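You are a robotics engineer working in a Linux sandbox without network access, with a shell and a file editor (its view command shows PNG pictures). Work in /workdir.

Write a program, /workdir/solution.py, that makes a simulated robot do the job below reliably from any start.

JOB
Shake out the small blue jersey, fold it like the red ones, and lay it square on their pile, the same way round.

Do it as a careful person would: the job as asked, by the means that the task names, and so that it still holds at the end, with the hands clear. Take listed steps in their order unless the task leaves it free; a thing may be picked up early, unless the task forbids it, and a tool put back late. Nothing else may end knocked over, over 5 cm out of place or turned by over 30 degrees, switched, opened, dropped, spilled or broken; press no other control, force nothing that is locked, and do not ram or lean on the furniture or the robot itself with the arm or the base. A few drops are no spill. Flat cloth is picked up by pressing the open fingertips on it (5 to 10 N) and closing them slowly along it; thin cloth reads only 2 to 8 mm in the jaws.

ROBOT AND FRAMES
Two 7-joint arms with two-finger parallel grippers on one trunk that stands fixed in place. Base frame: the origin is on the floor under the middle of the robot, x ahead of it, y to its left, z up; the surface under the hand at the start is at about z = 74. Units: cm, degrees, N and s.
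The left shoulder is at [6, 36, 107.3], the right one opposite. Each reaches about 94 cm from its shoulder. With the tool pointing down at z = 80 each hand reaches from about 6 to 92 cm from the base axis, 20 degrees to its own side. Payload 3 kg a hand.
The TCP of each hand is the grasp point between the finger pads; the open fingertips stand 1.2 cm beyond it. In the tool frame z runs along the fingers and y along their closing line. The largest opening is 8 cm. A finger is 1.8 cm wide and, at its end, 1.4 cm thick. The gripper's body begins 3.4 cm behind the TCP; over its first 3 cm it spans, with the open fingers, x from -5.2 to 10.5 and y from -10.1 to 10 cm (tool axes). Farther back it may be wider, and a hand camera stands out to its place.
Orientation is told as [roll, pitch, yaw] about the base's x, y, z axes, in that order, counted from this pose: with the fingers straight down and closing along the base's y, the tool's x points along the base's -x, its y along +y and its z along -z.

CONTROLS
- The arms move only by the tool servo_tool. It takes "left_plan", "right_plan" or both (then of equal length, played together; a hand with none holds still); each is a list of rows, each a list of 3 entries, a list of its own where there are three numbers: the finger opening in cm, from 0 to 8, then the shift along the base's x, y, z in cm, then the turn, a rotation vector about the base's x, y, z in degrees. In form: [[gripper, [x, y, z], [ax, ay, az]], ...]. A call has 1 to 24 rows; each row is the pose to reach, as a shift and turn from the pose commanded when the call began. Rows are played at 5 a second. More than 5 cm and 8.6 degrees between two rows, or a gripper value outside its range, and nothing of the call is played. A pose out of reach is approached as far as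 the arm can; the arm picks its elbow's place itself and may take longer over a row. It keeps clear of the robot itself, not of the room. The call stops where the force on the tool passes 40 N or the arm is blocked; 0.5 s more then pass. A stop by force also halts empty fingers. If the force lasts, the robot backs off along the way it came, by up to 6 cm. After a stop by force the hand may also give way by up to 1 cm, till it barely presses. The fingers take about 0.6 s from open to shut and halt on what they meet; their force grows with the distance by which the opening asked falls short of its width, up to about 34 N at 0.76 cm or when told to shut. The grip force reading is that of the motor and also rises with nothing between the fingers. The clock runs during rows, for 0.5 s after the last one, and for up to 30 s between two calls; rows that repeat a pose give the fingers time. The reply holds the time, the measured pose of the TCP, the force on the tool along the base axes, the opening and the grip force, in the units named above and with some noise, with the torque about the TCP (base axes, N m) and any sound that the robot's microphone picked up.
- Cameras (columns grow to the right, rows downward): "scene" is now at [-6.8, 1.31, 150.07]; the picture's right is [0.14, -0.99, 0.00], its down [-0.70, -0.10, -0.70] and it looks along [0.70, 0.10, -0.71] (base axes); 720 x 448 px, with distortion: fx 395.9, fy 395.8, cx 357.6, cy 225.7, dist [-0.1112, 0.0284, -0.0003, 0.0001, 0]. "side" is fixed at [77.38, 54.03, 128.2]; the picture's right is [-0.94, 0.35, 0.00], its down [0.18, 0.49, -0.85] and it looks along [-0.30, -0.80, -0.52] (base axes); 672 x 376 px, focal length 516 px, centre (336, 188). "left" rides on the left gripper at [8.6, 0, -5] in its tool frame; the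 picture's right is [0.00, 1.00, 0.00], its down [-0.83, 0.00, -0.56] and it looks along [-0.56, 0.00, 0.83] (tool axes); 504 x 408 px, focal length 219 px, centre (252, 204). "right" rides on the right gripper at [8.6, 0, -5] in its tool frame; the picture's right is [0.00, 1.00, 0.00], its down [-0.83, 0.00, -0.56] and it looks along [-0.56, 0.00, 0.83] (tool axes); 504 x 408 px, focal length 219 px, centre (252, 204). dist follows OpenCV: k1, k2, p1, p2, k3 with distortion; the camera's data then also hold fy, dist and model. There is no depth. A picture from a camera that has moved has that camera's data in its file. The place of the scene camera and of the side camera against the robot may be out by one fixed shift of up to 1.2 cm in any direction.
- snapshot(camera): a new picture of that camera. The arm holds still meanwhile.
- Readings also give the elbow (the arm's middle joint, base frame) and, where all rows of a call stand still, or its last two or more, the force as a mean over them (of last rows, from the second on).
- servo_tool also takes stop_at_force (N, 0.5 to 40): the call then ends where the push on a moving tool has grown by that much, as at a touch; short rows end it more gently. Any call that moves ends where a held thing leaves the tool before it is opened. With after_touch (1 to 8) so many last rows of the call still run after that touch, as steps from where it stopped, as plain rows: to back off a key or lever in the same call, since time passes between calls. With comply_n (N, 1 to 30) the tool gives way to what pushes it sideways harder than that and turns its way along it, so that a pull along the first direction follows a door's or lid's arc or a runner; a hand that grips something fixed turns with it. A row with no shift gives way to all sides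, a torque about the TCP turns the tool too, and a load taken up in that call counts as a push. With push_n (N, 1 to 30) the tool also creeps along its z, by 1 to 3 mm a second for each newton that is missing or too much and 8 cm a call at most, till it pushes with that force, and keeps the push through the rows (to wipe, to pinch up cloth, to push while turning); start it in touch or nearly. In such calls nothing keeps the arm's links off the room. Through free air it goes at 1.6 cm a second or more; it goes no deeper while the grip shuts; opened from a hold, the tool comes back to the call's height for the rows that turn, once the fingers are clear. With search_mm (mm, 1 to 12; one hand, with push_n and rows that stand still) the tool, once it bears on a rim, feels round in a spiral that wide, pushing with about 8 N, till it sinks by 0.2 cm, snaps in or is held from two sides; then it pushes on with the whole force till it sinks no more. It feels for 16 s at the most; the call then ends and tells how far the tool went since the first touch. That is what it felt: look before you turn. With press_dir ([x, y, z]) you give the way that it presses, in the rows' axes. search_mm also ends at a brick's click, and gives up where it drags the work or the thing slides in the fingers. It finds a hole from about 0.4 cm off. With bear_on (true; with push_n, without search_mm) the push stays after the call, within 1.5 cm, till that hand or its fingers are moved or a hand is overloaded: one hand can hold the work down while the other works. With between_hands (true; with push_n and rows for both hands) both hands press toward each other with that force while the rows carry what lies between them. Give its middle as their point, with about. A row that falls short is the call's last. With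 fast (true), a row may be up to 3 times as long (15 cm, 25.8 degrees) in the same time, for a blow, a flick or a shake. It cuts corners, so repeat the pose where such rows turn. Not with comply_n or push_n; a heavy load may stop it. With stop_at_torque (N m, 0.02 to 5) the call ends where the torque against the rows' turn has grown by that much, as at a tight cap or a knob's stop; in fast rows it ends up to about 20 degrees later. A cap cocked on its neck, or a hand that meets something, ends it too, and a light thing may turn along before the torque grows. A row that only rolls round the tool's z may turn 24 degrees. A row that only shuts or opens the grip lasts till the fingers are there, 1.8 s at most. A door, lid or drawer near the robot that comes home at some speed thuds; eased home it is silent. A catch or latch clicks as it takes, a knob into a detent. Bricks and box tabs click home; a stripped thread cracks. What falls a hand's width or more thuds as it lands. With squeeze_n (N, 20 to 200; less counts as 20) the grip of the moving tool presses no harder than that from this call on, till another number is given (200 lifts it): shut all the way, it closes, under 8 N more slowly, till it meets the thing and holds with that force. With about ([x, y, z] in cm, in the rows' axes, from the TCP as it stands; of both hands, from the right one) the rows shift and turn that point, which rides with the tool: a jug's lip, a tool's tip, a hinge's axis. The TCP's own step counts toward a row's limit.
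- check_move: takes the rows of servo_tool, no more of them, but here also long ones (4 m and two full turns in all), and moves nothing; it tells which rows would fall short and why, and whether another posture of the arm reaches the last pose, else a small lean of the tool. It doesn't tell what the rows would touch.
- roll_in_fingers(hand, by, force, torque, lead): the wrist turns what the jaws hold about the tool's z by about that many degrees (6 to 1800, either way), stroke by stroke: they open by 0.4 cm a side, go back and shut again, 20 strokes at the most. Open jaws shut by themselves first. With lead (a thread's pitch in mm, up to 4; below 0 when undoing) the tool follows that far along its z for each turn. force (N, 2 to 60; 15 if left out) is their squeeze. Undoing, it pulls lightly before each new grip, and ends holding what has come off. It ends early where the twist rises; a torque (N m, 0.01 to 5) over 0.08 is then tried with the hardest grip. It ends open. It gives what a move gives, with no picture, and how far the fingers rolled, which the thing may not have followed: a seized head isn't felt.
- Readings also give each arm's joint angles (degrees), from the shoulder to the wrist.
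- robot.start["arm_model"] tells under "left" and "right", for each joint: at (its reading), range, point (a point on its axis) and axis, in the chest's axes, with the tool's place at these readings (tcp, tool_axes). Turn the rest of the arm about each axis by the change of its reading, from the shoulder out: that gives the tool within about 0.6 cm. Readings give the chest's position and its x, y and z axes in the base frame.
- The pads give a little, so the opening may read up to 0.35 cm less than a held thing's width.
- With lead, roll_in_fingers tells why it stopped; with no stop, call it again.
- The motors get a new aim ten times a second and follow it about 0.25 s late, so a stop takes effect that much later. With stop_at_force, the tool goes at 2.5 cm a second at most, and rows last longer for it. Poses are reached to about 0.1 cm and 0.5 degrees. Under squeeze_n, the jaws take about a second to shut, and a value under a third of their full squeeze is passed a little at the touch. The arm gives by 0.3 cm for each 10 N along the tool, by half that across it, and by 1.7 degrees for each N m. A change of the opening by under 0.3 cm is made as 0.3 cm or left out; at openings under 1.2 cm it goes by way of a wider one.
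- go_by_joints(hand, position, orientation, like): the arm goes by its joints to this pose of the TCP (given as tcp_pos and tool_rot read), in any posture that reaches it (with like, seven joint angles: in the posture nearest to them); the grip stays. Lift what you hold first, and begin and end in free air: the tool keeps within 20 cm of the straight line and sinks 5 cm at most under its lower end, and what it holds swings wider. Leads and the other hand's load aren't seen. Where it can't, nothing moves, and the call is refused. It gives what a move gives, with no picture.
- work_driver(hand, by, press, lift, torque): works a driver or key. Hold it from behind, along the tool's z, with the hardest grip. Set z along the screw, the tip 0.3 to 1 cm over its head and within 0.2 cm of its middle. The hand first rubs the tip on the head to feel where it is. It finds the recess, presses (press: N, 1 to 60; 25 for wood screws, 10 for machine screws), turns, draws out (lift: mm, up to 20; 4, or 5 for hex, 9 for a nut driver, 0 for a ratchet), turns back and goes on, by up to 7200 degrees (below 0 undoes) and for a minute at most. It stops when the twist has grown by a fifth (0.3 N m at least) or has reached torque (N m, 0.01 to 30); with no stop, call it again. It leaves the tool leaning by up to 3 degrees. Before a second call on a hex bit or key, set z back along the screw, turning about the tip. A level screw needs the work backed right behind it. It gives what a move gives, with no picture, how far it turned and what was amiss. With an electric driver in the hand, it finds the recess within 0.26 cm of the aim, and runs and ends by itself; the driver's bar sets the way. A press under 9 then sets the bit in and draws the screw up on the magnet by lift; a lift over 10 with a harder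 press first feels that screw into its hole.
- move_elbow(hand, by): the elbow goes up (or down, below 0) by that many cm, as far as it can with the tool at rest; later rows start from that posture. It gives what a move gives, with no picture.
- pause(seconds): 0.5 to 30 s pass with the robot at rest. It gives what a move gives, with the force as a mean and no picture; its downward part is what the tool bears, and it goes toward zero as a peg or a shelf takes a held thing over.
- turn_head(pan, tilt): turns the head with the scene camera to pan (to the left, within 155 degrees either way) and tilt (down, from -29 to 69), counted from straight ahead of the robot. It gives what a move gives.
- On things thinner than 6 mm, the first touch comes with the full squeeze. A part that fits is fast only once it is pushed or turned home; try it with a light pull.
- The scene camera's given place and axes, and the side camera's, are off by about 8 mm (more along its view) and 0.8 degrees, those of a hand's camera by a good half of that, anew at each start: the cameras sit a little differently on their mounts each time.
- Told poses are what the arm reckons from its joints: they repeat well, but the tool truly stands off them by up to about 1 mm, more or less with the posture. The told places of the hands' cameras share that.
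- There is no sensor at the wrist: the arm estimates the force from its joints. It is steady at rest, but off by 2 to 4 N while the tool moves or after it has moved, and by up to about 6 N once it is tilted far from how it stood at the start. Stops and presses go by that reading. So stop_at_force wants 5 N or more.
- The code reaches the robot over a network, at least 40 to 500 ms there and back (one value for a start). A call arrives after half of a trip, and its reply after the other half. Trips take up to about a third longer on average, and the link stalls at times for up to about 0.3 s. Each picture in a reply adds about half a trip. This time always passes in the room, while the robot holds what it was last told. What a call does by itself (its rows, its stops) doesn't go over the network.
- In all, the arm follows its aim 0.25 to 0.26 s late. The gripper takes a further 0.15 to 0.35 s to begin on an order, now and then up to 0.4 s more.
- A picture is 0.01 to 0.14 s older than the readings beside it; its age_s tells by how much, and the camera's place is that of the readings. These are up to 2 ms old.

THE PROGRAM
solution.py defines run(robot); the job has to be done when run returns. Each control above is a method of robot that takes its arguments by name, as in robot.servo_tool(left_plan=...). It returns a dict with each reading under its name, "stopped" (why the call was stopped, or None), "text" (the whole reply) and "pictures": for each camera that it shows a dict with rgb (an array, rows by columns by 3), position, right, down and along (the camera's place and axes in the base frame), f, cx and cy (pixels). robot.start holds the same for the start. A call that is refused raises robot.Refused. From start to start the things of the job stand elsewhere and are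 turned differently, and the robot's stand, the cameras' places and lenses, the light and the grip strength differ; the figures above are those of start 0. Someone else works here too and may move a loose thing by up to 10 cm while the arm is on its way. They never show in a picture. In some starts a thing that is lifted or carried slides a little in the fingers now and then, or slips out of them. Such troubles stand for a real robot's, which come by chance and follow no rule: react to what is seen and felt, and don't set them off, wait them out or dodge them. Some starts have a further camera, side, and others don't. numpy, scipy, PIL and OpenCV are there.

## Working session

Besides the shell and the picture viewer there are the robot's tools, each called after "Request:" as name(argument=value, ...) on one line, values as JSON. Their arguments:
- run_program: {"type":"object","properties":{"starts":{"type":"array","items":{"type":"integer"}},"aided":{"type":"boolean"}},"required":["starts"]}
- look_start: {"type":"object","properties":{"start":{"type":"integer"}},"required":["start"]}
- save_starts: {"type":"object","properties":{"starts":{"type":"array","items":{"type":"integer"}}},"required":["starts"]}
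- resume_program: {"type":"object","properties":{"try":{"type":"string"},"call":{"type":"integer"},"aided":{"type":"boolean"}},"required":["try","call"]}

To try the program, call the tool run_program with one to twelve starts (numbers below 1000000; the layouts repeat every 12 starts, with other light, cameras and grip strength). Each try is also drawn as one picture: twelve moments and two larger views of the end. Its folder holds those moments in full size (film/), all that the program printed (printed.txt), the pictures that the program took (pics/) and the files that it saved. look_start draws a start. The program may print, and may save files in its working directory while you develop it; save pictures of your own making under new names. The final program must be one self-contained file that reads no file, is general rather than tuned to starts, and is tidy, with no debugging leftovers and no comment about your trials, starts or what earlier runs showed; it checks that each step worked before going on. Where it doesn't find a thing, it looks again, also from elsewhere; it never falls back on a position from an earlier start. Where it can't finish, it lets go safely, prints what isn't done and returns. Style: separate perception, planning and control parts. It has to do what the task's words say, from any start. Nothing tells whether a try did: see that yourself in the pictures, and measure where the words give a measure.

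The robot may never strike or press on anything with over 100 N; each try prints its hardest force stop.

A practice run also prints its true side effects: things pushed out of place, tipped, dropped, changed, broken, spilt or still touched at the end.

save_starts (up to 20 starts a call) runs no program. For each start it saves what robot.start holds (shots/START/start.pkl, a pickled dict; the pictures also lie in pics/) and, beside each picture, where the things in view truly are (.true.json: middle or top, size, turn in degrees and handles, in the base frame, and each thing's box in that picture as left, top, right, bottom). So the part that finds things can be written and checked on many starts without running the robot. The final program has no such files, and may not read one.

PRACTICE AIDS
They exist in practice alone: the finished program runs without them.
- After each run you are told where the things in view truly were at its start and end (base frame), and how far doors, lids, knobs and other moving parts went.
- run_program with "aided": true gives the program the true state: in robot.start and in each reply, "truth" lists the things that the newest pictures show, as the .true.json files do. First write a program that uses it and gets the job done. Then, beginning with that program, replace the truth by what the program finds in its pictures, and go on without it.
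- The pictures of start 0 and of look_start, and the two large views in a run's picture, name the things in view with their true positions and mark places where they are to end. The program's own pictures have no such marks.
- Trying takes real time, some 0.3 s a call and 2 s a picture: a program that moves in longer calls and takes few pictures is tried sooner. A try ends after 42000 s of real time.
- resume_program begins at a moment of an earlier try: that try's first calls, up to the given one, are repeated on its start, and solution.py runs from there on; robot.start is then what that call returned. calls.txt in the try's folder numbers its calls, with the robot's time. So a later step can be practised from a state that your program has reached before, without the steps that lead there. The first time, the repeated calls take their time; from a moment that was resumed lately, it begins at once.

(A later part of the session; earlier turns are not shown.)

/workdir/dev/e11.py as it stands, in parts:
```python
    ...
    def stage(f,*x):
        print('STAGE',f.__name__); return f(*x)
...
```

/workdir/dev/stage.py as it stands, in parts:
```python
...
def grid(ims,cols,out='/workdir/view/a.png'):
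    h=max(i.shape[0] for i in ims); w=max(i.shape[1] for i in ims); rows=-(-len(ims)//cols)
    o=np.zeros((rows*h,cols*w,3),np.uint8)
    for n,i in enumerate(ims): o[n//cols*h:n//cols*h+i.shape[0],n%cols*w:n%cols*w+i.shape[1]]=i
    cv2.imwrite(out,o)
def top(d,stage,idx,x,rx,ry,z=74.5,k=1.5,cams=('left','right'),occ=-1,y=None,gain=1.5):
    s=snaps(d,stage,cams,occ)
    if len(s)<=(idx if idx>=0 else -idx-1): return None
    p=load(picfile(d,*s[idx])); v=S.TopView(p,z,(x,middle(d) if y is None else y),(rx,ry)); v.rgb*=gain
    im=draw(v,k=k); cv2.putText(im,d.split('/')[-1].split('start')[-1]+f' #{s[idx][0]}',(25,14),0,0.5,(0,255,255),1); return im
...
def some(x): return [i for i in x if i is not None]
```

```bash
cd /workdir; cat src/50_job.py; cat dev/e18.py
```

```text
# ============================================================================ the job

class Job:
    """The steps of the job, each with its own look and check."""

    ATTEMPTS = 8
    REFOLD_UNTIL = 850.0                       # s; later on, a fold with a flaw is kept and told
    RETRY_UNTIL = 1200.0                       # s; later on, no new attempt is begun

    def __init__(self, robot):
        # ValueError and IndexError come of measuring a part of an outline that is not there.
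        self.troubles = (Setback, robot.Refused, ValueError, IndexError)
        self.arms = Arms(robot)
        self.middle = 0.0                      # the y at which the jersey is worked on
        self.near = None                       # the nearest x at which it is laid down
        self.pile = self.pile_top = self.home = self.collar_side = None
        self.pile_is_away = False
        self.misses = 0                        # how often in a row a hand came down on the pile
        self.body = self.scene_shift = None
        self.camera_error = dict.fromkeys(HANDS, 0.0)      # how much too high each is told to be

    def do(self):
        """Does the job, beginning anew after a setback; gives what is left amiss."""
        self.survey()
        setback = None
        for attempts_left in reversed(range(self.ATTEMPTS)):
            try:
                if setback:
                    self.clear_up()
                self.take_cuffs(face_up=isinstance(setback, FaceUp))
                self.shake_out()
                points = self.smooth(self.lay_flat())
                self.stack(self.fold(points))
                break
            except self.troubles as trouble:
                print(f"Setback: {trouble}.")
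                setback = trouble
                if not attempts_left or self.arms.reading["time"] > self.RETRY_UNTIL:
                    self.clear_up()
                    raise
        self.return_pile(laden=True)
        flaw = self.find_flaw()
        self.park()
        if self.collar_side @ self.home.axes[0] < 0.7:
            return "the jersey does not lie the same way round as the red ones"
        return flaw

    def judge(self, flaw):
        """A flaw is a reason to fold anew, while there is time for that."""
        require(not flaw or self.arms.reading["time"] > self.REFOLD_UNTIL, flaw)

    def clear_up(self):
        """Frees the hands, and puts the pile back in its place without the jersey."""
        self.arms.let_go()
        self.park()
        if self.pile_is_away:
            self.put_aside()
            self.see_pile()
            self.return_pile(laden=False)
        else:
            self.follow_pile()
        self.park()

    # ---- looking

    def park(self):
        self.arms.travel({hand: [park(hand, self.middle)] for hand in HANDS})
        for hand in HANDS:
            self.arms.untwist(hand)

    def make_way(self, hand, *ys):
        """Parks the other hand, clear of where this one is and of those y that it is to go to."""
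        other = OTHER[hand]
        self.arms.travel({other: [park(other, self.middle, [self.arms.place(hand)[1], *ys])]})

    def look(self, xy, height, z=TABLE_Z + 0.4, hand=None):
        """A top view from a hand's camera, so high above a place on the table."""
        hand = hand or ("left" if xy[1] > self.middle + 15 else "right")
        paths = {hand: [self.arms.over(hand, xy, TABLE_Z + height)]}
        if self.arms.grip[OTHER[hand]] > 0:
            paths[OTHER[hand]] = [park(OTHER[hand], self.middle)]
        self.arms.travel(paths)
        picture = self.arms.snapshot(hand)
        position = np.subtract(picture["position"], (0, 0, self.camera_error[hand]))
        return TopView({**picture, "position": position}, z, xy)

    def search(self, colour, name):
        """Roughly where the thing of that colour lies, by the head's camera."""
        self.park()
        for pan in (0, -25, 25):
            if pan:
                self.arms.travel({hand: [self.arms.raised(hand, 6)] for hand in HANDS})
            picture = self.arms.glance(pan)
            view = TopView(picture, TABLE_Z + 2, (68, 0), (38, 75))
            mask = view.garment(colour, 80)
            if mask is not None:
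                return view.xy[mask].mean(axis=0)
        raise Setback(f"the {name} is not to be seen")

    def see(self, colour, name, xy, height, z):
        """The top view and mask of a garment about that place; if it is not there, it is sought."""
        for looks_left in (2, 1, 0):
            xy = self.search(colour, name) if xy is None else xy
            view = self.look(xy, height, z)
            mask = view.garment(colour)
            if mask is None:
                xy = None
            elif np.all(view.seen[ndimage.binary_dilation(mask)]) or not looks_left:
                return view, mask
            else:
                xy, height = view.xy[mask].mean(axis=0), min(height + 12, 48)
        raise Setback(f"the {name} is not to be seen")

    def see_jersey(self, xy, height, z=TABLE_Z + 0.4):
        return self.see(is_blue, "blue jersey", xy, height, z)

    def see_pile(self):
        view, mask = self.see(is_red, "pile", self.pile.centre, 34, self.pile_top - 1.4)
        self.pile = Box.around(view.xy[mask])
        return view, mask

    def follow_pile(self):
        """Looks at the pile in its place, which is a new one if someone else has moved it."""
        seen = self.see_pile()
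        if self.home is None or (np.linalg.norm(self.pile.centre - self.home.centre) > 3.5
                                 and np.allclose(self.pile.size, self.home.size, atol=2.0)):
            self.home = self.pile
            self.middle = max(0.0, self.home.centre[1] + 43.5)
        return seen

    def survey(self):
        """Measures the pile and the table, and chooses the place to work at."""
        view, mask = self.see(is_red, "pile", None, 34, TABLE_Z + 4)
        self.pile = Box.around(view.xy[mask])
        pictures = [view.picture, self.look(self.pile.centre + (8, 11), 34).picture]
        error = np.clip(find_height(pictures, self.pile.centre + (2, 19)) - TABLE_Z, -1.5, 1.5)
        self.camera_error["right"] = error
        self.pile_top = find_height(pictures, self.pile.centre) - error
        self.collar_side = find_collar_side(*self.follow_pile())
        edge = find_table_edge(self.look((52, self.middle), 45, TABLE_Z), self.middle)
        self.near = max(38.0, edge + 5)

    # ---- shaking out

    def take_an_end(self, face_up):
        """Pinches a sleeve or whatever end shows; gives the hand that holds it.

        A jersey that lies on its back is turned over by taking its left cuff with the right hand.
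        """
        view, mask = self.see_jersey(None, 26)
        sleeve = find_slender_end(view, mask, SIDE["left"] if face_up else 0)
        left_first = sleeve is not None and sleeve.tip[1] > self.middle and not face_up
        for hand, spot in first_holds(sleeve, find_lobes(view, mask), left_first):
            if self.arms.can_pinch(hand, spot):
                self.make_way(hand, spot.xy[1])
                self.arms.pinch({hand: spot}, TABLE_Z + 2.5)
                return hand
        raise Setback("the jersey lies out of reach")

    def trail(self, hand):
        """Hangs the jersey from that hand, ever lower, until its lowest end trails on the table.

        Gives that end, and how far it trails behind the hand at the greatest height, else 0.
        """
        side, other = SIDE[hand], OTHER[hand]
        y = self.middle + (40 if hand == "left" else -28)
        heights = (54, 40, 27)
        for height in heights:
            self.arms.carry({hand: plan_trail(hand, self.arms.place(hand)[2], y, height)})
            view = self.look((54, y - side * 28), 34, hand=other)
            mask = view.garment(is_blue, 15)
            if mask is not None:
                end = find_end(view.xy[mask], -side * view.xy[mask][:, 1])
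                behind = side * (y - end.tip[1])
                if behind > 10:
                    return end, behind if height == heights[0] else 0.0
            self.arms.travel({other: [park(other, self.middle + (8 if other == "left" else 0))]})
        raise Setback("no end of the jersey trails on the table")

    def take_cuffs(self, face_up):
        """Takes the lowest end with the free hand, in turn, until both hands hold a cuff.

        Only from one cuff to the other is the jersey long enough to trail from the greatest height.
        """
        hand = self.take_an_end(face_up)
        for least in (10, 20, 20, 20):         # it trails less while it is still crumpled
            end, behind = self.trail(hand)
            self.arms.pinch({OTHER[hand]: across_end(OTHER[hand], end, 2.5)})
            if behind > least:
                return
            self.arms.move({hand: [to(z=TABLE_Z + 18), to(grip=4.0)]})
            self.make_way(OTHER[hand])
            hand = OTHER[hand]
        raise Setback("the cuffs were not found")

    def shake_out(self):
        stretch, shake, down = plan_shake(self.middle, self.near)
        self.arms.carry(stretch)
        self.arms.carry(shake, step=13, fast=True)
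        self.arms.carry(down)
        self.arms.release(HANDS, 4.0)

    def lay_flat(self):
        """Lays the jersey out by its hem corners, on its front; gives its points."""
        view, mask = self.see_jersey((self.near + 16, self.middle), 44)
        corners = find_hem_corners(view.xy[mask])
        hem = corners["left"] - corners["right"]
        require(19 < np.linalg.norm(hem) < 30 and abs(heading(hem) - 90) < 25,
                "the hem does not lie straight")
        self.arms.pinch(hem_spots(corners))
        self.arms.carry(plan_lay(self.arms.places(), self.middle, self.near + 5))
        self.arms.release(HANDS, 3.0)
        return self.see_flat()

    def smooth(self, points):
        """Draws both sleeves out at once, which opens them and flattens the chest."""
        plans = {hand: SleevePlan(hand, self.body) for hand in HANDS}
        self.arms.pinch({hand: across_end(hand, self.body.find_cuff(points, SIDE[hand]), 2.5)
                         for hand in HANDS}, TABLE_Z + 1.5)
        self.arms.carry({hand: plans[hand].out() for hand in HANDS})
        self.arms.carry({hand: plans[hand].back() for hand in HANDS})
        self.arms.release(HANDS, 4.0)
        return self.see_flat()

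    def see_flat(self):
        view, mask = self.see_jersey((self.near + 25, self.middle), 45)
        if shows_front(view, mask):
            raise FaceUp("the jersey lies on its back")
        points = view.xy[mask]
        body = self.body = Body.find(points)
        edges = [body.edge(points, side, 19, 29) for side in (1, -1)]
        require(body.length > 1.8 * self.pile.size[0] and 12 < min(edges) and max(edges) < 16,
                "the jersey does not lie flat")
        self.scene_shift = np.zeros(2)
        self.scene_shift = points.mean(axis=0) - self.watch(TABLE_Z + 0.4).mean(axis=0)
        return points

    def watch(self, z):
        """The jersey's points as the head's camera sees them, while a hand is at work on it."""
        view = TopView(self.arms.snapshot("scene"), z, self.body.at(16, 0))
        mask = view.garment(is_blue)
        require(mask is not None, "the blue jersey is not to be seen")
        return view.xy[mask] + self.scene_shift

    # ---- folding

    def fold(self, points):
        """Folds the flat jersey to the size of those on the pile; gives the packet's outline."""
        half_width = self.pile.size[1] / 2 - 0.7
        self.tuck("right", points, half_width + 0.9)     # the next pinch draws this side in a little
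        self.tuck("left", points, half_width + 0.3)
        points = self.see_back()
        for hand in ("left", "right"):
            self.fold_sleeve(hand, self.body.find_cuff(points, SIDE[hand]), half_width)
            points = self.see_back()
            if self.tuck(hand, points, half_width):      # the sleeve may have drawn the side open
                points = self.see_back()
        self.fold_in_half(points)
        view, mask = self.see_packet(self.body.at(0.75 * self.body.length, 0))
        self.judge(find_fold_flaw(view, mask, self.pile, leeway=1.7))
        return Box.around(view.xy[mask])

    def see_back(self):
        view, mask = self.see_jersey(self.body.at(17, 0), 42, TABLE_Z + 0.7)
        self.body = self.body.remeasured(view.xy[mask])
        require(self.body.length > 1.7 * self.pile.size[0], "the jersey has bunched up")
        return view.xy[mask]

    def see_packet(self, xy):
        return self.see_jersey(xy, 34, TABLE_Z + 1.6)

    def tuck(self, hand, points, half_width):
        """Folds in the lower part of that side, unless it lies folded in; tells whether it did."""
        plan = plan_tuck(hand, self.body, points, half_width)
        if plan:
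            spot, inward, away = plan
            self.make_way(hand)
            self.arms.pinch({hand: spot}, TABLE_Z + 1.5)
            self.arms.carry({hand: inward}, step=2.5)
            self.arms.move({hand: away})
        return bool(plan)

    def fold_sleeve(self, hand, cuff, half_width):
        """Draws a sleeve over the back till the body's edge is `half_width` from the middle line."""
        plan = SleevePlan(hand, self.body)
        self.make_way(hand)
        self.arms.pinch({hand: across_end(hand, cuff, 2.5)}, TABLE_Z + 1.5)
        self.arms.carry({hand: plan.spread()})
        self.arms.carry({hand: plan.over()}, step=3.5, turn=8.4)
        self.draw_in(hand, plan.across, plan.REACH, (13, 21), half_width)
        length = self.draw_in(hand, plan.aslant, plan.LENGTH, (5, 11), half_width - 0.2)
        self.arms.carry({hand: plan.along(length)}, step=3)
        self.arms.release([hand], 4.0)

    def draw_in(self, hand, path, limits, span, goal):
        """Draws ever farther along `path` till the edge within that span of u has come in to `goal`."""
        amount, most = limits
        for pulls_left in (3, 2, 1, 0):
            self.arms.carry({hand: path(amount)}, step=2.5)
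            excess = self.body.edge(self.watch(TABLE_Z + 1.0), SIDE[hand], *span) - goal
            if excess < 0.3 or amount == most or not pulls_left:
                return amount
            amount = min(most, amount + 1.6 * excess)

    def fold_in_half(self, points):
        """Carries the collar over onto the hem, which turns the front up."""
        tips = self.body.collar_tips(points)
        body = self.body.midway(points)
        spots = collar_spots(body, tips)
        self.arms.pinch(spots, TABLE_Z + 2.0)
        plans = {hand: plan_half_fold(body, spots[hand], held, tips[hand])
                 for hand, held in self.arms.places().items()}
        self.arms.carry({hand: plans[hand][0] for hand in HANDS}, step=3.0)
        self.arms.move({hand: plans[hand][1] for hand in HANDS}, step=2.5)

    # ---- stacking

    def stack(self, packet):
        """Draws the folded jersey onto the pile, which is fetched for that."""
        self.fetch_pile(packet)
        view, mask = self.see_packet(packet.centre)
        packet = Box.around(view.xy[mask])
        along, across = packet.local(self.pile.centre)
        require(6 < -along - self.pile.size[0] < 18 and abs(across) < 6, "the jersey has been moved")
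        self.arms.pinch(fold_spots(packet), TABLE_Z + 4.0)
        self.arms.carry({hand: plan_draw(hand, held, packet, self.pile, self.pile_top)
                         for hand, held in self.arms.places().items()}, step=2.5)
        self.arms.set_down(self.pile_top)
        self.judge(self.find_flaw())

    def find_flaw(self):
        """Looks at the jersey on the pile; tells what is amiss with it, if anything."""
        view, mask = self.see_stack()
        return (find_stack_flaw(view, mask, self.pile, self.pile_top - 1.4)
                or find_fold_flaw(view, mask, self.pile))

    def see_stack(self):
        return self.see_jersey(self.pile.centre, 38, self.pile_top + 2.0)

    def push_pile(self, way, shift, laden=False, twist=0.0):
        """Pushes the pile once, unless the hand meets something on its way down beside it."""
        near, down, push, away = plan_push("right", self.pile, way, shift, laden, twist,
                                           2.5 + 1.5 * self.misses, self.arms.reaches)
        self.arms.travel({"right": near, "left": [park("left", self.middle + 8)]})
        if self.arms.move({"right": down}, step=0.5, stop_at_force=10):
            self.arms.move({"right": near[:1]})
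            self.misses = min(self.misses + 1, 2)
            return
        self.pile_is_away, self.misses = True, 0
        with suppress(Setback):                # the look that follows tells how far the pile went
            self.arms.move({"right": push}, step=3.0)
        short = push[-1][:2] - self.arms.places()["right"]
        self.arms.move({"right": [to(point[:2] - short, point[2]) for point in away]})
        self.pile = replace(self.pile, centre=self.pile.centre + shift - short)

    def push_level(self, axis, goal, twist=0.0):
        """Pushes the bare pile along that axis until it is seen to be level with `goal`."""
        for pushes_left in (3, 2, 1, 0):
            shift = ((goal - self.pile.centre) @ axis) * axis
            if np.linalg.norm(shift) < 3.0:
                return
            require(pushes_left, "the pile does not go where it is pushed")
            self.push_pile(unit(shift), shift, twist=twist)
            self.see_pile()

    def fetch_pile(self, packet):
        """Brings the pile round the folded jersey to just before it, where both hands reach."""
        self.follow_pile()
        if np.any(self.pile.size > self.home.size + 2.5):
            raise Impasse("the red jerseys have slid apart")
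        apart = (packet.size + self.pile.size) / 2
        dock = packet.at(-apart[0] - RUN_UP, 0)
        self.push_level(self.home.axes[1], packet.at(0, -apart[1] - 4))
        twist = np.clip(packet.yaw - self.pile.yaw, -10, 10)     # undoes the turn from that push
        self.push_level(self.home.axes[0], dock)
        self.push_level(self.home.axes[1], dock, twist)

    def return_pile(self, laden):
        """Pushes the pile until it is seen to be back in its place."""
        for pushes_left in (3, 2, 1, 0):
            shift = self.home.centre - self.pile.centre
            if np.linalg.norm(shift) < 3.0:
                self.pile_is_away = False
                return
            require(pushes_left, "the pile does not go back to its place")
            ways = np.vstack([self.home.axes, -self.home.axes])
            way = ways[np.argmax(ways @ shift)]
            self.push_pile(way, shift if shift @ way > 15 else (shift @ way) * way, laden=True)
            self.park()
            if laden:
                view, mask = self.see_stack()
                self.pile = replace(Box.around(view.xy[mask]), size=self.pile.size)
            else:
                self.see_pile()

    def put_aside(self):
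        """Lifts the jersey off the pile, or out of its way, and puts it down to the left."""
        view, mask = self.see_jersey(None, 40, TABLE_Z + 3)
        self.make_way("left")
        self.arms.pinch({"left": rescue_spot(view.xy[mask], self.pile)}, self.pile_top + 4.5)
        self.arms.carry({"left": [to(z=TABLE_Z + 52), to((62, self.middle + 26), yaw=-90),
                                  to(z=TABLE_Z + 10, lean=UPRIGHT)]})
        self.arms.release(["left"], 4.0, 15.0)


def run(robot):
    job = Job(robot)
    try:
        flaw = job.do()
    except (Impasse, *job.troubles) as trouble:
        print(f"Not done: the jersey is not folded on the pile in its place, as {trouble}.")
        with suppress(*job.troubles):
            job.arms.let_go()
        return
    print(f"Not quite done: {flaw}." if flaw else "Done.")
def pats(job,k):
    a=job.arms; c=job.pile.centre; top=job.pile_top+FINGER
    def profile():
        print('STAGE profile')
        a.travel({'right':[to(c+(0,19),96,-90,(0,-20),8.0)]}); a.move({'right':[to(z=83)]},hold=1); a.snapshot('right'); a.move({'right':[to(z=96)]})
    profile(); print('STAGE pats',k)
    spots,w={0:([(-5.5,-2),(-5.5,2),(-2,2),(-2,-2)],8.0),1:([(-5.5,0),(-2,0),(1.5,0)],2.0),2:([(1,0),(-2.5,0),(-5.5,0),(-5.5,-3.5),(-5.5,3.5)],4.0)}[k]
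    for d in spots:
        a.travel({'right':[to(c+d,top+7,0,UPRIGHT,w)]})
        a.move({'right':[to(z=top+(2.6 if k==1 else 1.8))]},step=0.5,stop_at_force=7)
        if k==1: a.move({'right':[to(grip=8.0)]})
        a.move({'right':[to(z=top+7)]},hold=1); a.snapshot('right')
    profile(); print('JUDGE after pats',job.find_flaw()); job.park()
_run=run
def run(robot):
    import traceback
    k=int(abs(robot.start['left_tcp_pos'][0])*100)%3
    robot=Spy(robot); robot.joints=True
    keep={n:getattr(Job,n) for n in('judge','do','RETRY_UNTIL')}
    def judge(s,flaw): print('JUDGE',flaw)
    def do(s):
        r=keep['do'](s); print('RESULT',r); pats(s,k); return r
    Job.judge=judge; Job.do=do; Job.RETRY_UNTIL=250
    try: _run(robot)
    except Exception: print(traceback.format_exc())
    finally:
        for n,f in keep.items(): setattr(Job,n,f)
```

```bash
cd /workdir; cat dev/stage.py; ls keep/027 keep/027/* | head -60; cat /tmp/ed.py; df -h /workdir | tail -1
```

```text
# usage: stage.py RUN STAGE IDX CAMS x y rx ry [z] [starts]  -> view/a.png: IDX-th snapshot (of CAMS) within the last STAGE of each start
exec(open('/workdir/dev/u.py').read())
import re
def snaps(d,stage,cams,occ=-1):
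    blocks=[];cur=None
    for l in open(d+'/log.txt'):
        if l.startswith('STAGE'):
            cur=[] if l.split()[1]==stage else None
            if cur is not None: blocks.append(cur)
        m=re.match(r'  #(\d+) snap (\w+)',l)
        if m and cur is not None and m[2] in cams: cur.append((int(m[1]),m[2]))
    return blocks[occ] if blocks else []
def picfile(d,n,cam):
    k=0
    for l in open(d+'/log.txt'):
        m=re.match(r'  #(\d+) snap (\w+)',l)
        if m:
            k+=1
            if int(m[1])==n: break
    fs=[f for f in sorted(glob.glob(d+'/[0-9]*.png')+glob.glob(d+'/pics/[0-9]*.png')) if '/000_' not in f]
    assert fs[k-1].endswith(cam+'.png'),(d,n,fs[k-1]); return fs[k-1]
def middle(d):
    for l in open(d+'/log.txt'):
        if l.startswith('survey'): return float(l.split()[-2])
    return 0
def grid(ims,cols,out='/workdir/view/a.png'):
    h=max(i.shape[0] for i in ims); w=max(i.shape[1] for i in ims); rows=-(-len(ims)//cols)
    o=np.zeros((rows*h,cols*w,3),np.uint8)
    for n,i in enumerate(ims): o[n//cols*h:n//cols*h+i.shape[0],n%cols*w:n%cols*w+i.shape[1]]=i
    cv2.imwrite(out,o)
def top(d,stage,idx,x,rx,ry,z=74.5,k=1.5,cams=('left','right'),occ=-1,y=None,gain=1.5):
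    s=snaps(d,stage,cams,occ)
    if len(s)<=(idx if idx>=0 else -idx-1): return None
    p=load(picfile(d,*s[idx])); v=S.TopView(p,z,(x,middle(d) if y is None else y),(rx,ry)); v.rgb*=gain
    im=draw(v,k=k); cv2.putText(im,d.split('/')[-1].split('start')[-1]+f' #{s[idx][0]}',(25,14),0,0.5,(0,255,255),1); return im
def raw(d,stage,idx,cams=('side','scene'),crop=None,k=1,occ=-1):
    s=snaps(d,stage,cams,occ)
    if len(s)<=(idx if idx>=0 else -idx-1): return None
    im=cv2.imread(picfile(d,*s[idx]))
    if crop: im=im[crop[0]:crop[1],crop[2]:crop[3]]
    im=cv2.resize(np.clip(im*1.3,0,255).astype(np.uint8),None,fx=k,fy=k,interpolation=cv2.INTER_CUBIC); cv2.putText(im,d.split('/')[-1].split('start')[-1]+f' #{s[idx][0]}',(5,14),0,0.5,(0,255,255),1); return im
def some(x): return [i for i in x if i is not None]
keep/027:
72
73
74
75
76
77
78
79
80
81
82
83

keep/027/72:
calls.txt
film
film.png
log.txt
pics
printed.txt
solution.py

keep/027/73:
calls.txt
film
film.png
log.txt
pics
printed.txt
solution.py

keep/027/74:
calls.txt
film
film.png
log.txt
pics
printed.txt
solution.py

keep/027/75:
calls.txt
film
film.png
log.txt
pics
printed.txt
solution.py

keep/027/76:
calls.txt
film
film.png
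log.txt
pics
printed.txt
solution.py

keep/027/77:
import re
def sub(f,*pairs):
    p='/workdir/src/'+f; s=open(p).read()
    for a,b in pairs:
        assert s.count(a)==1,(f,a,s.count(a)); s=s.replace(a,b)
    open(p,'w').write(s)
sub('10_head.py',
('''The hands take the jersey by its cuffs, shake it and lay it on its front.  They fold in the sides
and the sleeves, and carry the collar over onto the hem.  Only one hand reaches the pile where it
stands, so the pile is slid up to the folded jersey, takes it on, and is slid back to its place.
''','''The hands take the jersey by its cuffs, shake it, lay it on its front and draw it smooth.  They fold
in the sides and the sleeves, and carry the collar over onto the hem.  Only one hand reaches the pile
where it stands, so the pile is slid up to the folded jersey, takes it on, and is slid back.
'''),
('''def require(''','''class Impasse(Exception):
    """Something is amiss that a new attempt would not mend."""


def require('''))
sub('20_perception.py',
('''    heights = np.arange(TABLE_Z, TABLE_Z + 16, 0.2)
    likeness = [np.corrcoef([TopView(picture, z, xy, (6, 6)).rgb[..., 1].ravel() for picture in pictures])[0, 1]
                for z in heights]
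    return heights[np.nanargmax(likeness)]
''','''    def likeness(z):
        greens = [TopView(picture, z, xy, (6, 6)).rgb[..., 1].ravel() for picture in pictures]
        return np.nan_to_num(np.corrcoef(greens)[0, 1])

    return max(np.arange(TABLE_Z - 2, TABLE_Z + 12, 0.1), key=likeness)
'''),
('''    if not (-2.0 * leeway < longer < 2.5 and -1.5 < wider < 2.5):
''','''    if not (-2.0 * leeway < longer < 2.5 and -1.5 * leeway < wider < 2.5):
'''),
('''    if view.area(mask) < (1 - 0.13 * leeway) * packet.size.prod() or abs(packet.yaw - pile.yaw) > 10 * leeway:
''','''    unfilled = 1 - view.area(mask) / packet.size.prod()
    if unfilled > 0.13 * leeway or abs(packet.yaw - pile.yaw) > 10 * leeway:
'''),
('abs(across) > 1.3 * leeway or abs(motif.yaw - packet.yaw) > 9 * leeway','abs(across) > 1.6 * leeway or abs(motif.yaw - packet.yaw) > 11 * leeway'),
('''    red = below.xy[below.opened(is_red(below.rgb), 0.4)]
    if len(red) and pile.overhang(red).max() > 2.2:
''','''    reds = below.patches(below.opened(is_red(below.rgb), 0.4), 8.0)
    if any(pile.overhang(below.xy[red]).max() > 2.2 for red in reds):
'''))
sub('30_planning.py',
('''P = dict(spread=28.5, short=1.5, exit=(2.8, 2.4, 2.8, 4.0), slant=34.0, ease=0.5, smooth=33.0)
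''',''),
('REACH = (10.0, 15.0) ','REACH = (9.0, 15.0)  '),
('LENGTH = (26.0, 29.0)','LENGTH = (24.5, 29.0)'),
('''    def out(self):
        return [to(z=ON_CLOTH + 4), self.at(7, 30, 5, -85), self.at(19, P['smooth'], 4.5, -115)]

    def back(self):
        return [self.at(8, 30, 4.5, -85), self.at(-1, 26.5, 2.5, -60)]

    def spread(self):
        return [to(z=ON_CLOTH + 4), self.at(7, P['spread'], 6.5, -85), self.at(20.5, P['spread'], 7, -125)]
''','''    def out(self):
        """Draws the sleeve taut, high enough to clear the pile."""
        return [to(z=ON_CLOTH + 4), self.at(7, 30, 6, -85), self.at(19, 33.6, 7.5, -115)]

    def back(self):
        return [self.at(8, 30, 5.5, -85), self.at(-1, 26.5, 2.5, -60)]

    def spread(self):
        return [to(z=ON_CLOTH + 4), self.at(7, 28.5, 6.5, -85), self.at(20.5, 28.5, 7, -125)]
'''),
("direction(-P['slant'])","direction(-34.0)"),
('''so that the sleeve lies along the back."""
''','''so that the sleeve lies along the back, short of the hem."""
        length = min(length, 27.0)
'''),
(" - 0.7 - P['short']"," - 2.2"),
("P['exit'][1] * angle","2.4 * angle"),
("[to(grip=P['exit'][0]), to(body.at(end + P['exit'][3], v), ON_CLOTH + P['exit'][2]), to(z=ON_CLOTH + 9)]","[to(grip=2.8), to(body.at(end + 4.0, v), ON_CLOTH + 2.8), to(z=ON_CLOTH + 9)]"))
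sub('40_control.py',
('''    WRIST_BACK, WRIST_ASIDE, ARM_LENGTH = 20.7, 8.8, 70.6
''','''    WRIST_BACK, WRIST_ASIDE, ARM_LENGTH = 20.7, 8.8, 70.6
    ELBOW_UP = {"left": [-10, -14, 6, 135, 2, 58, -96], "right": [10, -14, -6, 135, -2, 58, -82]}
'''),
('''    def play(self''','''    def untwist(self, hand):
        """Brings a parked arm's elbow back up, out of the head's view and away from the walls."""
        if abs(self.reading[hand + "_joint angles"][2]) > 25:
            with suppress(self.robot.Refused):
                self.reading = self.robot.go_by_joints(
                    hand=hand, position=self.place(hand).tolist(),
                    orientation=list(self.reading[hand + "_tool_rot"]), like=self.ELBOW_UP[hand])

    def play(self'''))
sub('50_job.py',
('''        self.body = self.scene_shift = None
''','''        self.body = self.scene_shift = None
        self.camera_error = dict.fromkeys(HANDS, 0.0)      # how much too high each is told to be
'''),
('''        self.arms.travel({hand: [park(hand, self.middle)] for hand in HANDS})
''','''        self.arms.travel({hand: [park(hand, self.middle)] for hand in HANDS})
        for hand in HANDS:
            self.arms.untwist(hand)
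'''),
('''        return TopView(self.arms.snapshot(hand), z, xy)
''','''        picture = self.arms.snapshot(hand)
        position = np.subtract(picture["position"], (0, 0, self.camera_error[hand]))
        return TopView({**picture, "position": position}, z, xy)
'''),
('''        aslant = self.look(self.pile.centre + (8, 11), 34)
        self.pile_top = find_height([view.picture, aslant.picture], self.pile.centre)
''','''        pictures = [view.picture, self.look(self.pile.centre + (8, 11), 34).picture]
        error = np.clip(find_height(pictures, self.pile.centre + (2, 19)) - TABLE_Z, -1.5, 1.5)
        self.camera_error["right"] = error
        self.pile_top = find_height(pictures, self.pile.centre) - error
'''),
('''        Gives that end, and whether it is as far from the hand as only one cuff is from the other.
''','''        Gives that end, and how far it trails behind the hand at the greatest height, else 0.
'''),
('''                if side * (y - end.tip[1]) > 12:
                    return end, height == heights[0]
''','''                behind = side * (y - end.tip[1])
                if behind > 10:
                    return end, behind if height == heights[0] else 0.0
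'''),
('''        """Takes the lowest end with the free hand, in turn, until both hands hold a cuff."""
        hand = self.take_an_end(face_up)
        for _ in range(4):
            end, cuff_to_cuff = self.trail(hand)
            self.arms.pinch({OTHER[hand]: across_end(OTHER[hand], end, 2.5)})
            if cuff_to_cuff:
''','''        """Takes the lowest end with the free hand, in turn, until both hands hold a cuff.

        Only from one cuff to the other is the jersey long enough to trail from the greatest height.
        """
        hand = self.take_an_end(face_up)
        for least in (10, 20, 20, 20):         # it trails less while it is still crumpled
            end, behind = self.trail(hand)
            self.arms.pinch({OTHER[hand]: across_end(OTHER[hand], end, 2.5)})
            if behind > least:
'''),
('''        if P['smooth']:
            points = self.smooth(points)
''',''),
('''                self.stack(self.fold(self.lay_flat()))
''','''                points = self.smooth(self.lay_flat())
                self.stack(self.fold(points))
'''),
("half_width + P['ease']","half_width + 0.5"),
('''        self.follow_pile()
        apart =''','''        self.follow_pile()
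        if np.any(self.pile.size > self.home.size + 2.5):
            raise Impasse("the red jerseys have slid apart")
        apart ='''),
('''(shift @ way) * way, laden=True)
''','''(shift @ way) * way, laden=True)
            self.park()
'''),
('''    except job.troubles as trouble:
        print(f"Not done''','''    except (Impasse, *job.troubles) as trouble:
        print(f"Not done'''))
# move smooth() up to the shaking-out part
p='/workdir/src/50_job.py'; s=open(p).read()
m=re.search(r'    def smooth\(self, points\):.*?\n\n(?=    def )',s,re.S); s=s.replace(m[0],''); s=s.replace('    def see_flat(self):',m[0]+'    def see_flat(self):'); open(p,'w').write(s)
/dev/vda        252G  7.5G   74G  10% /
```

```bash
cd /workdir; cat > /tmp/v.py <<'E'
exec(open('/workdir/dev/stage.py').read())
C={0:(67.5,-40.6),3:(67.5,-40.6),7:(67.5,-40.6),10:(67.5,-40.6),1:(62.5,-35.6),9:(62.5,-35.6),2:(67.5,-50.6),8:(67.5,-50.6),4:(72.5,-40.6),6:(67.5,-35.6),5:(72.5,-50.6),11:(72.5,-50.6)}
ims=[]
for k in range(72,84):
    d=f'/workdir/keep/027/{k}'
    ims.append(top(d,'see_stack',-1,C[k%12][0],16,16,z=81.5,k=2.2,y=C[k%12][1]))
grid(some(ims),4)
E
python3 /tmp/v.py; grep -h "JUDGE\|RESULT\|Setback" keep/027/*/log.txt | head -80
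```

```text
JUDGE None
JUDGE None
RESULT None
JUDGE after pats None
JUDGE None
JUDGE None
RESULT None
JUDGE after pats None
JUDGE None
JUDGE a part of the jersey sticks out
RESULT a part of the jersey sticks out
JUDGE after pats a part of the jersey sticks out
JUDGE None
JUDGE None
RESULT None
JUDGE after pats None
JUDGE None
JUDGE None
RESULT None
JUDGE after pats None
JUDGE None
JUDGE None
RESULT None
JUDGE after pats None
JUDGE None
JUDGE None
RESULT None
JUDGE after pats None
Setback: stopped in row 11 (left hand): the held thing left the tool; the commanded pose is now the measured one.
JUDGE the jersey is not folded to the size of the red ones
JUDGE the jersey is not folded to the size of the red ones
RESULT the jersey is not folded to the size of the red ones
JUDGE after pats the jersey is not folded to the size of the red ones
JUDGE None
JUDGE None
RESULT None
JUDGE after pats None
Setback: the hem does not lie straight.
JUDGE None
JUDGE None
RESULT None
JUDGE after pats None
JUDGE None
JUDGE None
RESULT None
JUDGE after pats None
JUDGE the jersey is not folded to the size of the red ones
JUDGE the jersey is not folded to the size of the red ones
RESULT the jersey is not folded to the size of the red ones
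JUDGE after pats the jersey is not folded to the size of the red ones
```

View /workdir/view/a.png

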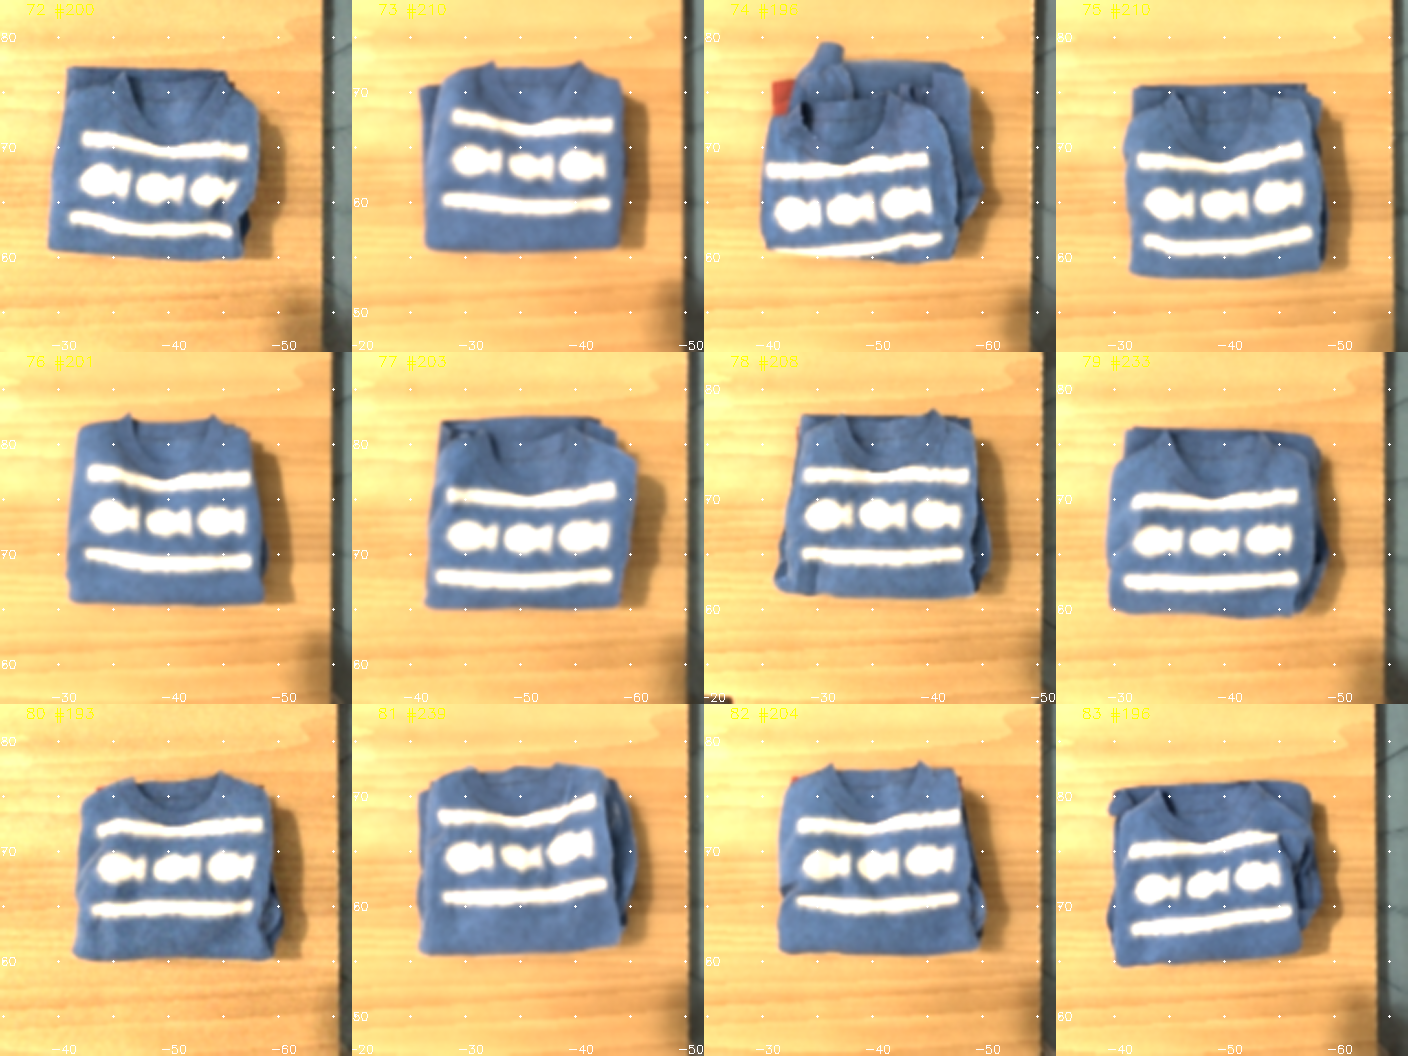

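```bash
cd /workdir; grep -n "STAGE\|JUDGE\|packet\|back " keep/027/74/log.txt | tail -60; cat > /tmp/v.py <<'E'
exec(open('/workdir/dev/stage.py').read())
ims=[]
for k in (74,83,79):
    d=f'/workdir/keep/027/{k}'
    ims.append(top(d,'see_back',-1,58,24,16,z=74.7,k=1.9,occ=-1))
    ims.append(top(d,'see_packet',-1,62,24,16,z=75.6,k=1.9,occ=-2))
    ims.append(top(d,'see_packet',-1,62,24,16,z=75.6,k=1.9,occ=-1))
    ims.append(top(d,'see_stack',-1,45,24,16,z=81,k=1.9,occ=0))
grid(some(ims),4)
E
python3 /tmp/v.py
```

```text
1:STAGE survey 
29:STAGE take_cuffs {'face_up': False}
54:STAGE shake_out 
59:STAGE lay_flat 
75:STAGE see_flat 
89:STAGE smooth <(24425, 2)> 
98:STAGE see_flat 
112:STAGE tuck right <(27753, 2)> 9.0 
122:STAGE tuck left <(27753, 2)> 8.4 
132:STAGE see_back 
136:  -> see_back <(24020, 2)>
140:STAGE fold_sleeve left End(tip=array([49. , 27.8]), inward=array([ 0.9, -0.4])) 8.1 
186:STAGE see_back 
190:  -> see_back <(18726, 2)>
194:STAGE tuck left <(18726, 2)> 8.1 
196:STAGE fold_sleeve right End(tip=array([ 45.3, -24. ]), inward=array([0.9, 0.4])) 8.1 
228:STAGE see_back 
232:  -> see_back <(13535, 2)>
236:STAGE tuck right <(13535, 2)> 8.1 
238:STAGE fold_in_half <(13535, 2)> 
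246:STAGE see_packet [74.   0.2] 
250:  -> see_packet ['<view>', '<(400, 500)>']
251:  see_packet [74.1 -0. ] [16.6 18.5] -3.7 fill 0.86 jut 1.6 print 62 [ 9.1 16.3] [-3.9  0.4] 2 over 
252:JUDGE None
253:STAGE fetch_pile Box(centre=array([74.1, -0. ]), size=array([16.6, 18.5]), yaw=-3.7152862548828125) 
297:STAGE see_packet [74.1 -0. ] 
303:  -> see_packet ['<view>', '<(400, 500)>']
304:  see_packet [74.2 -0.2] [16.3 18.8] -8.5 fill 0.86 jut 1.2 print 62 [ 8.8 16.4] [-4.   0.2] 5 over 
313:STAGE see_stack 
321:JUDGE a part of the jersey sticks out
322:STAGE return_pile {'laden': True}
332:STAGE see_stack 
340:STAGE see_stack 
350:STAGE profile
358:STAGE pats 0
387:STAGE profile
395:STAGE see_stack 
403:JUDGE after pats a part of the jersey sticks out
```

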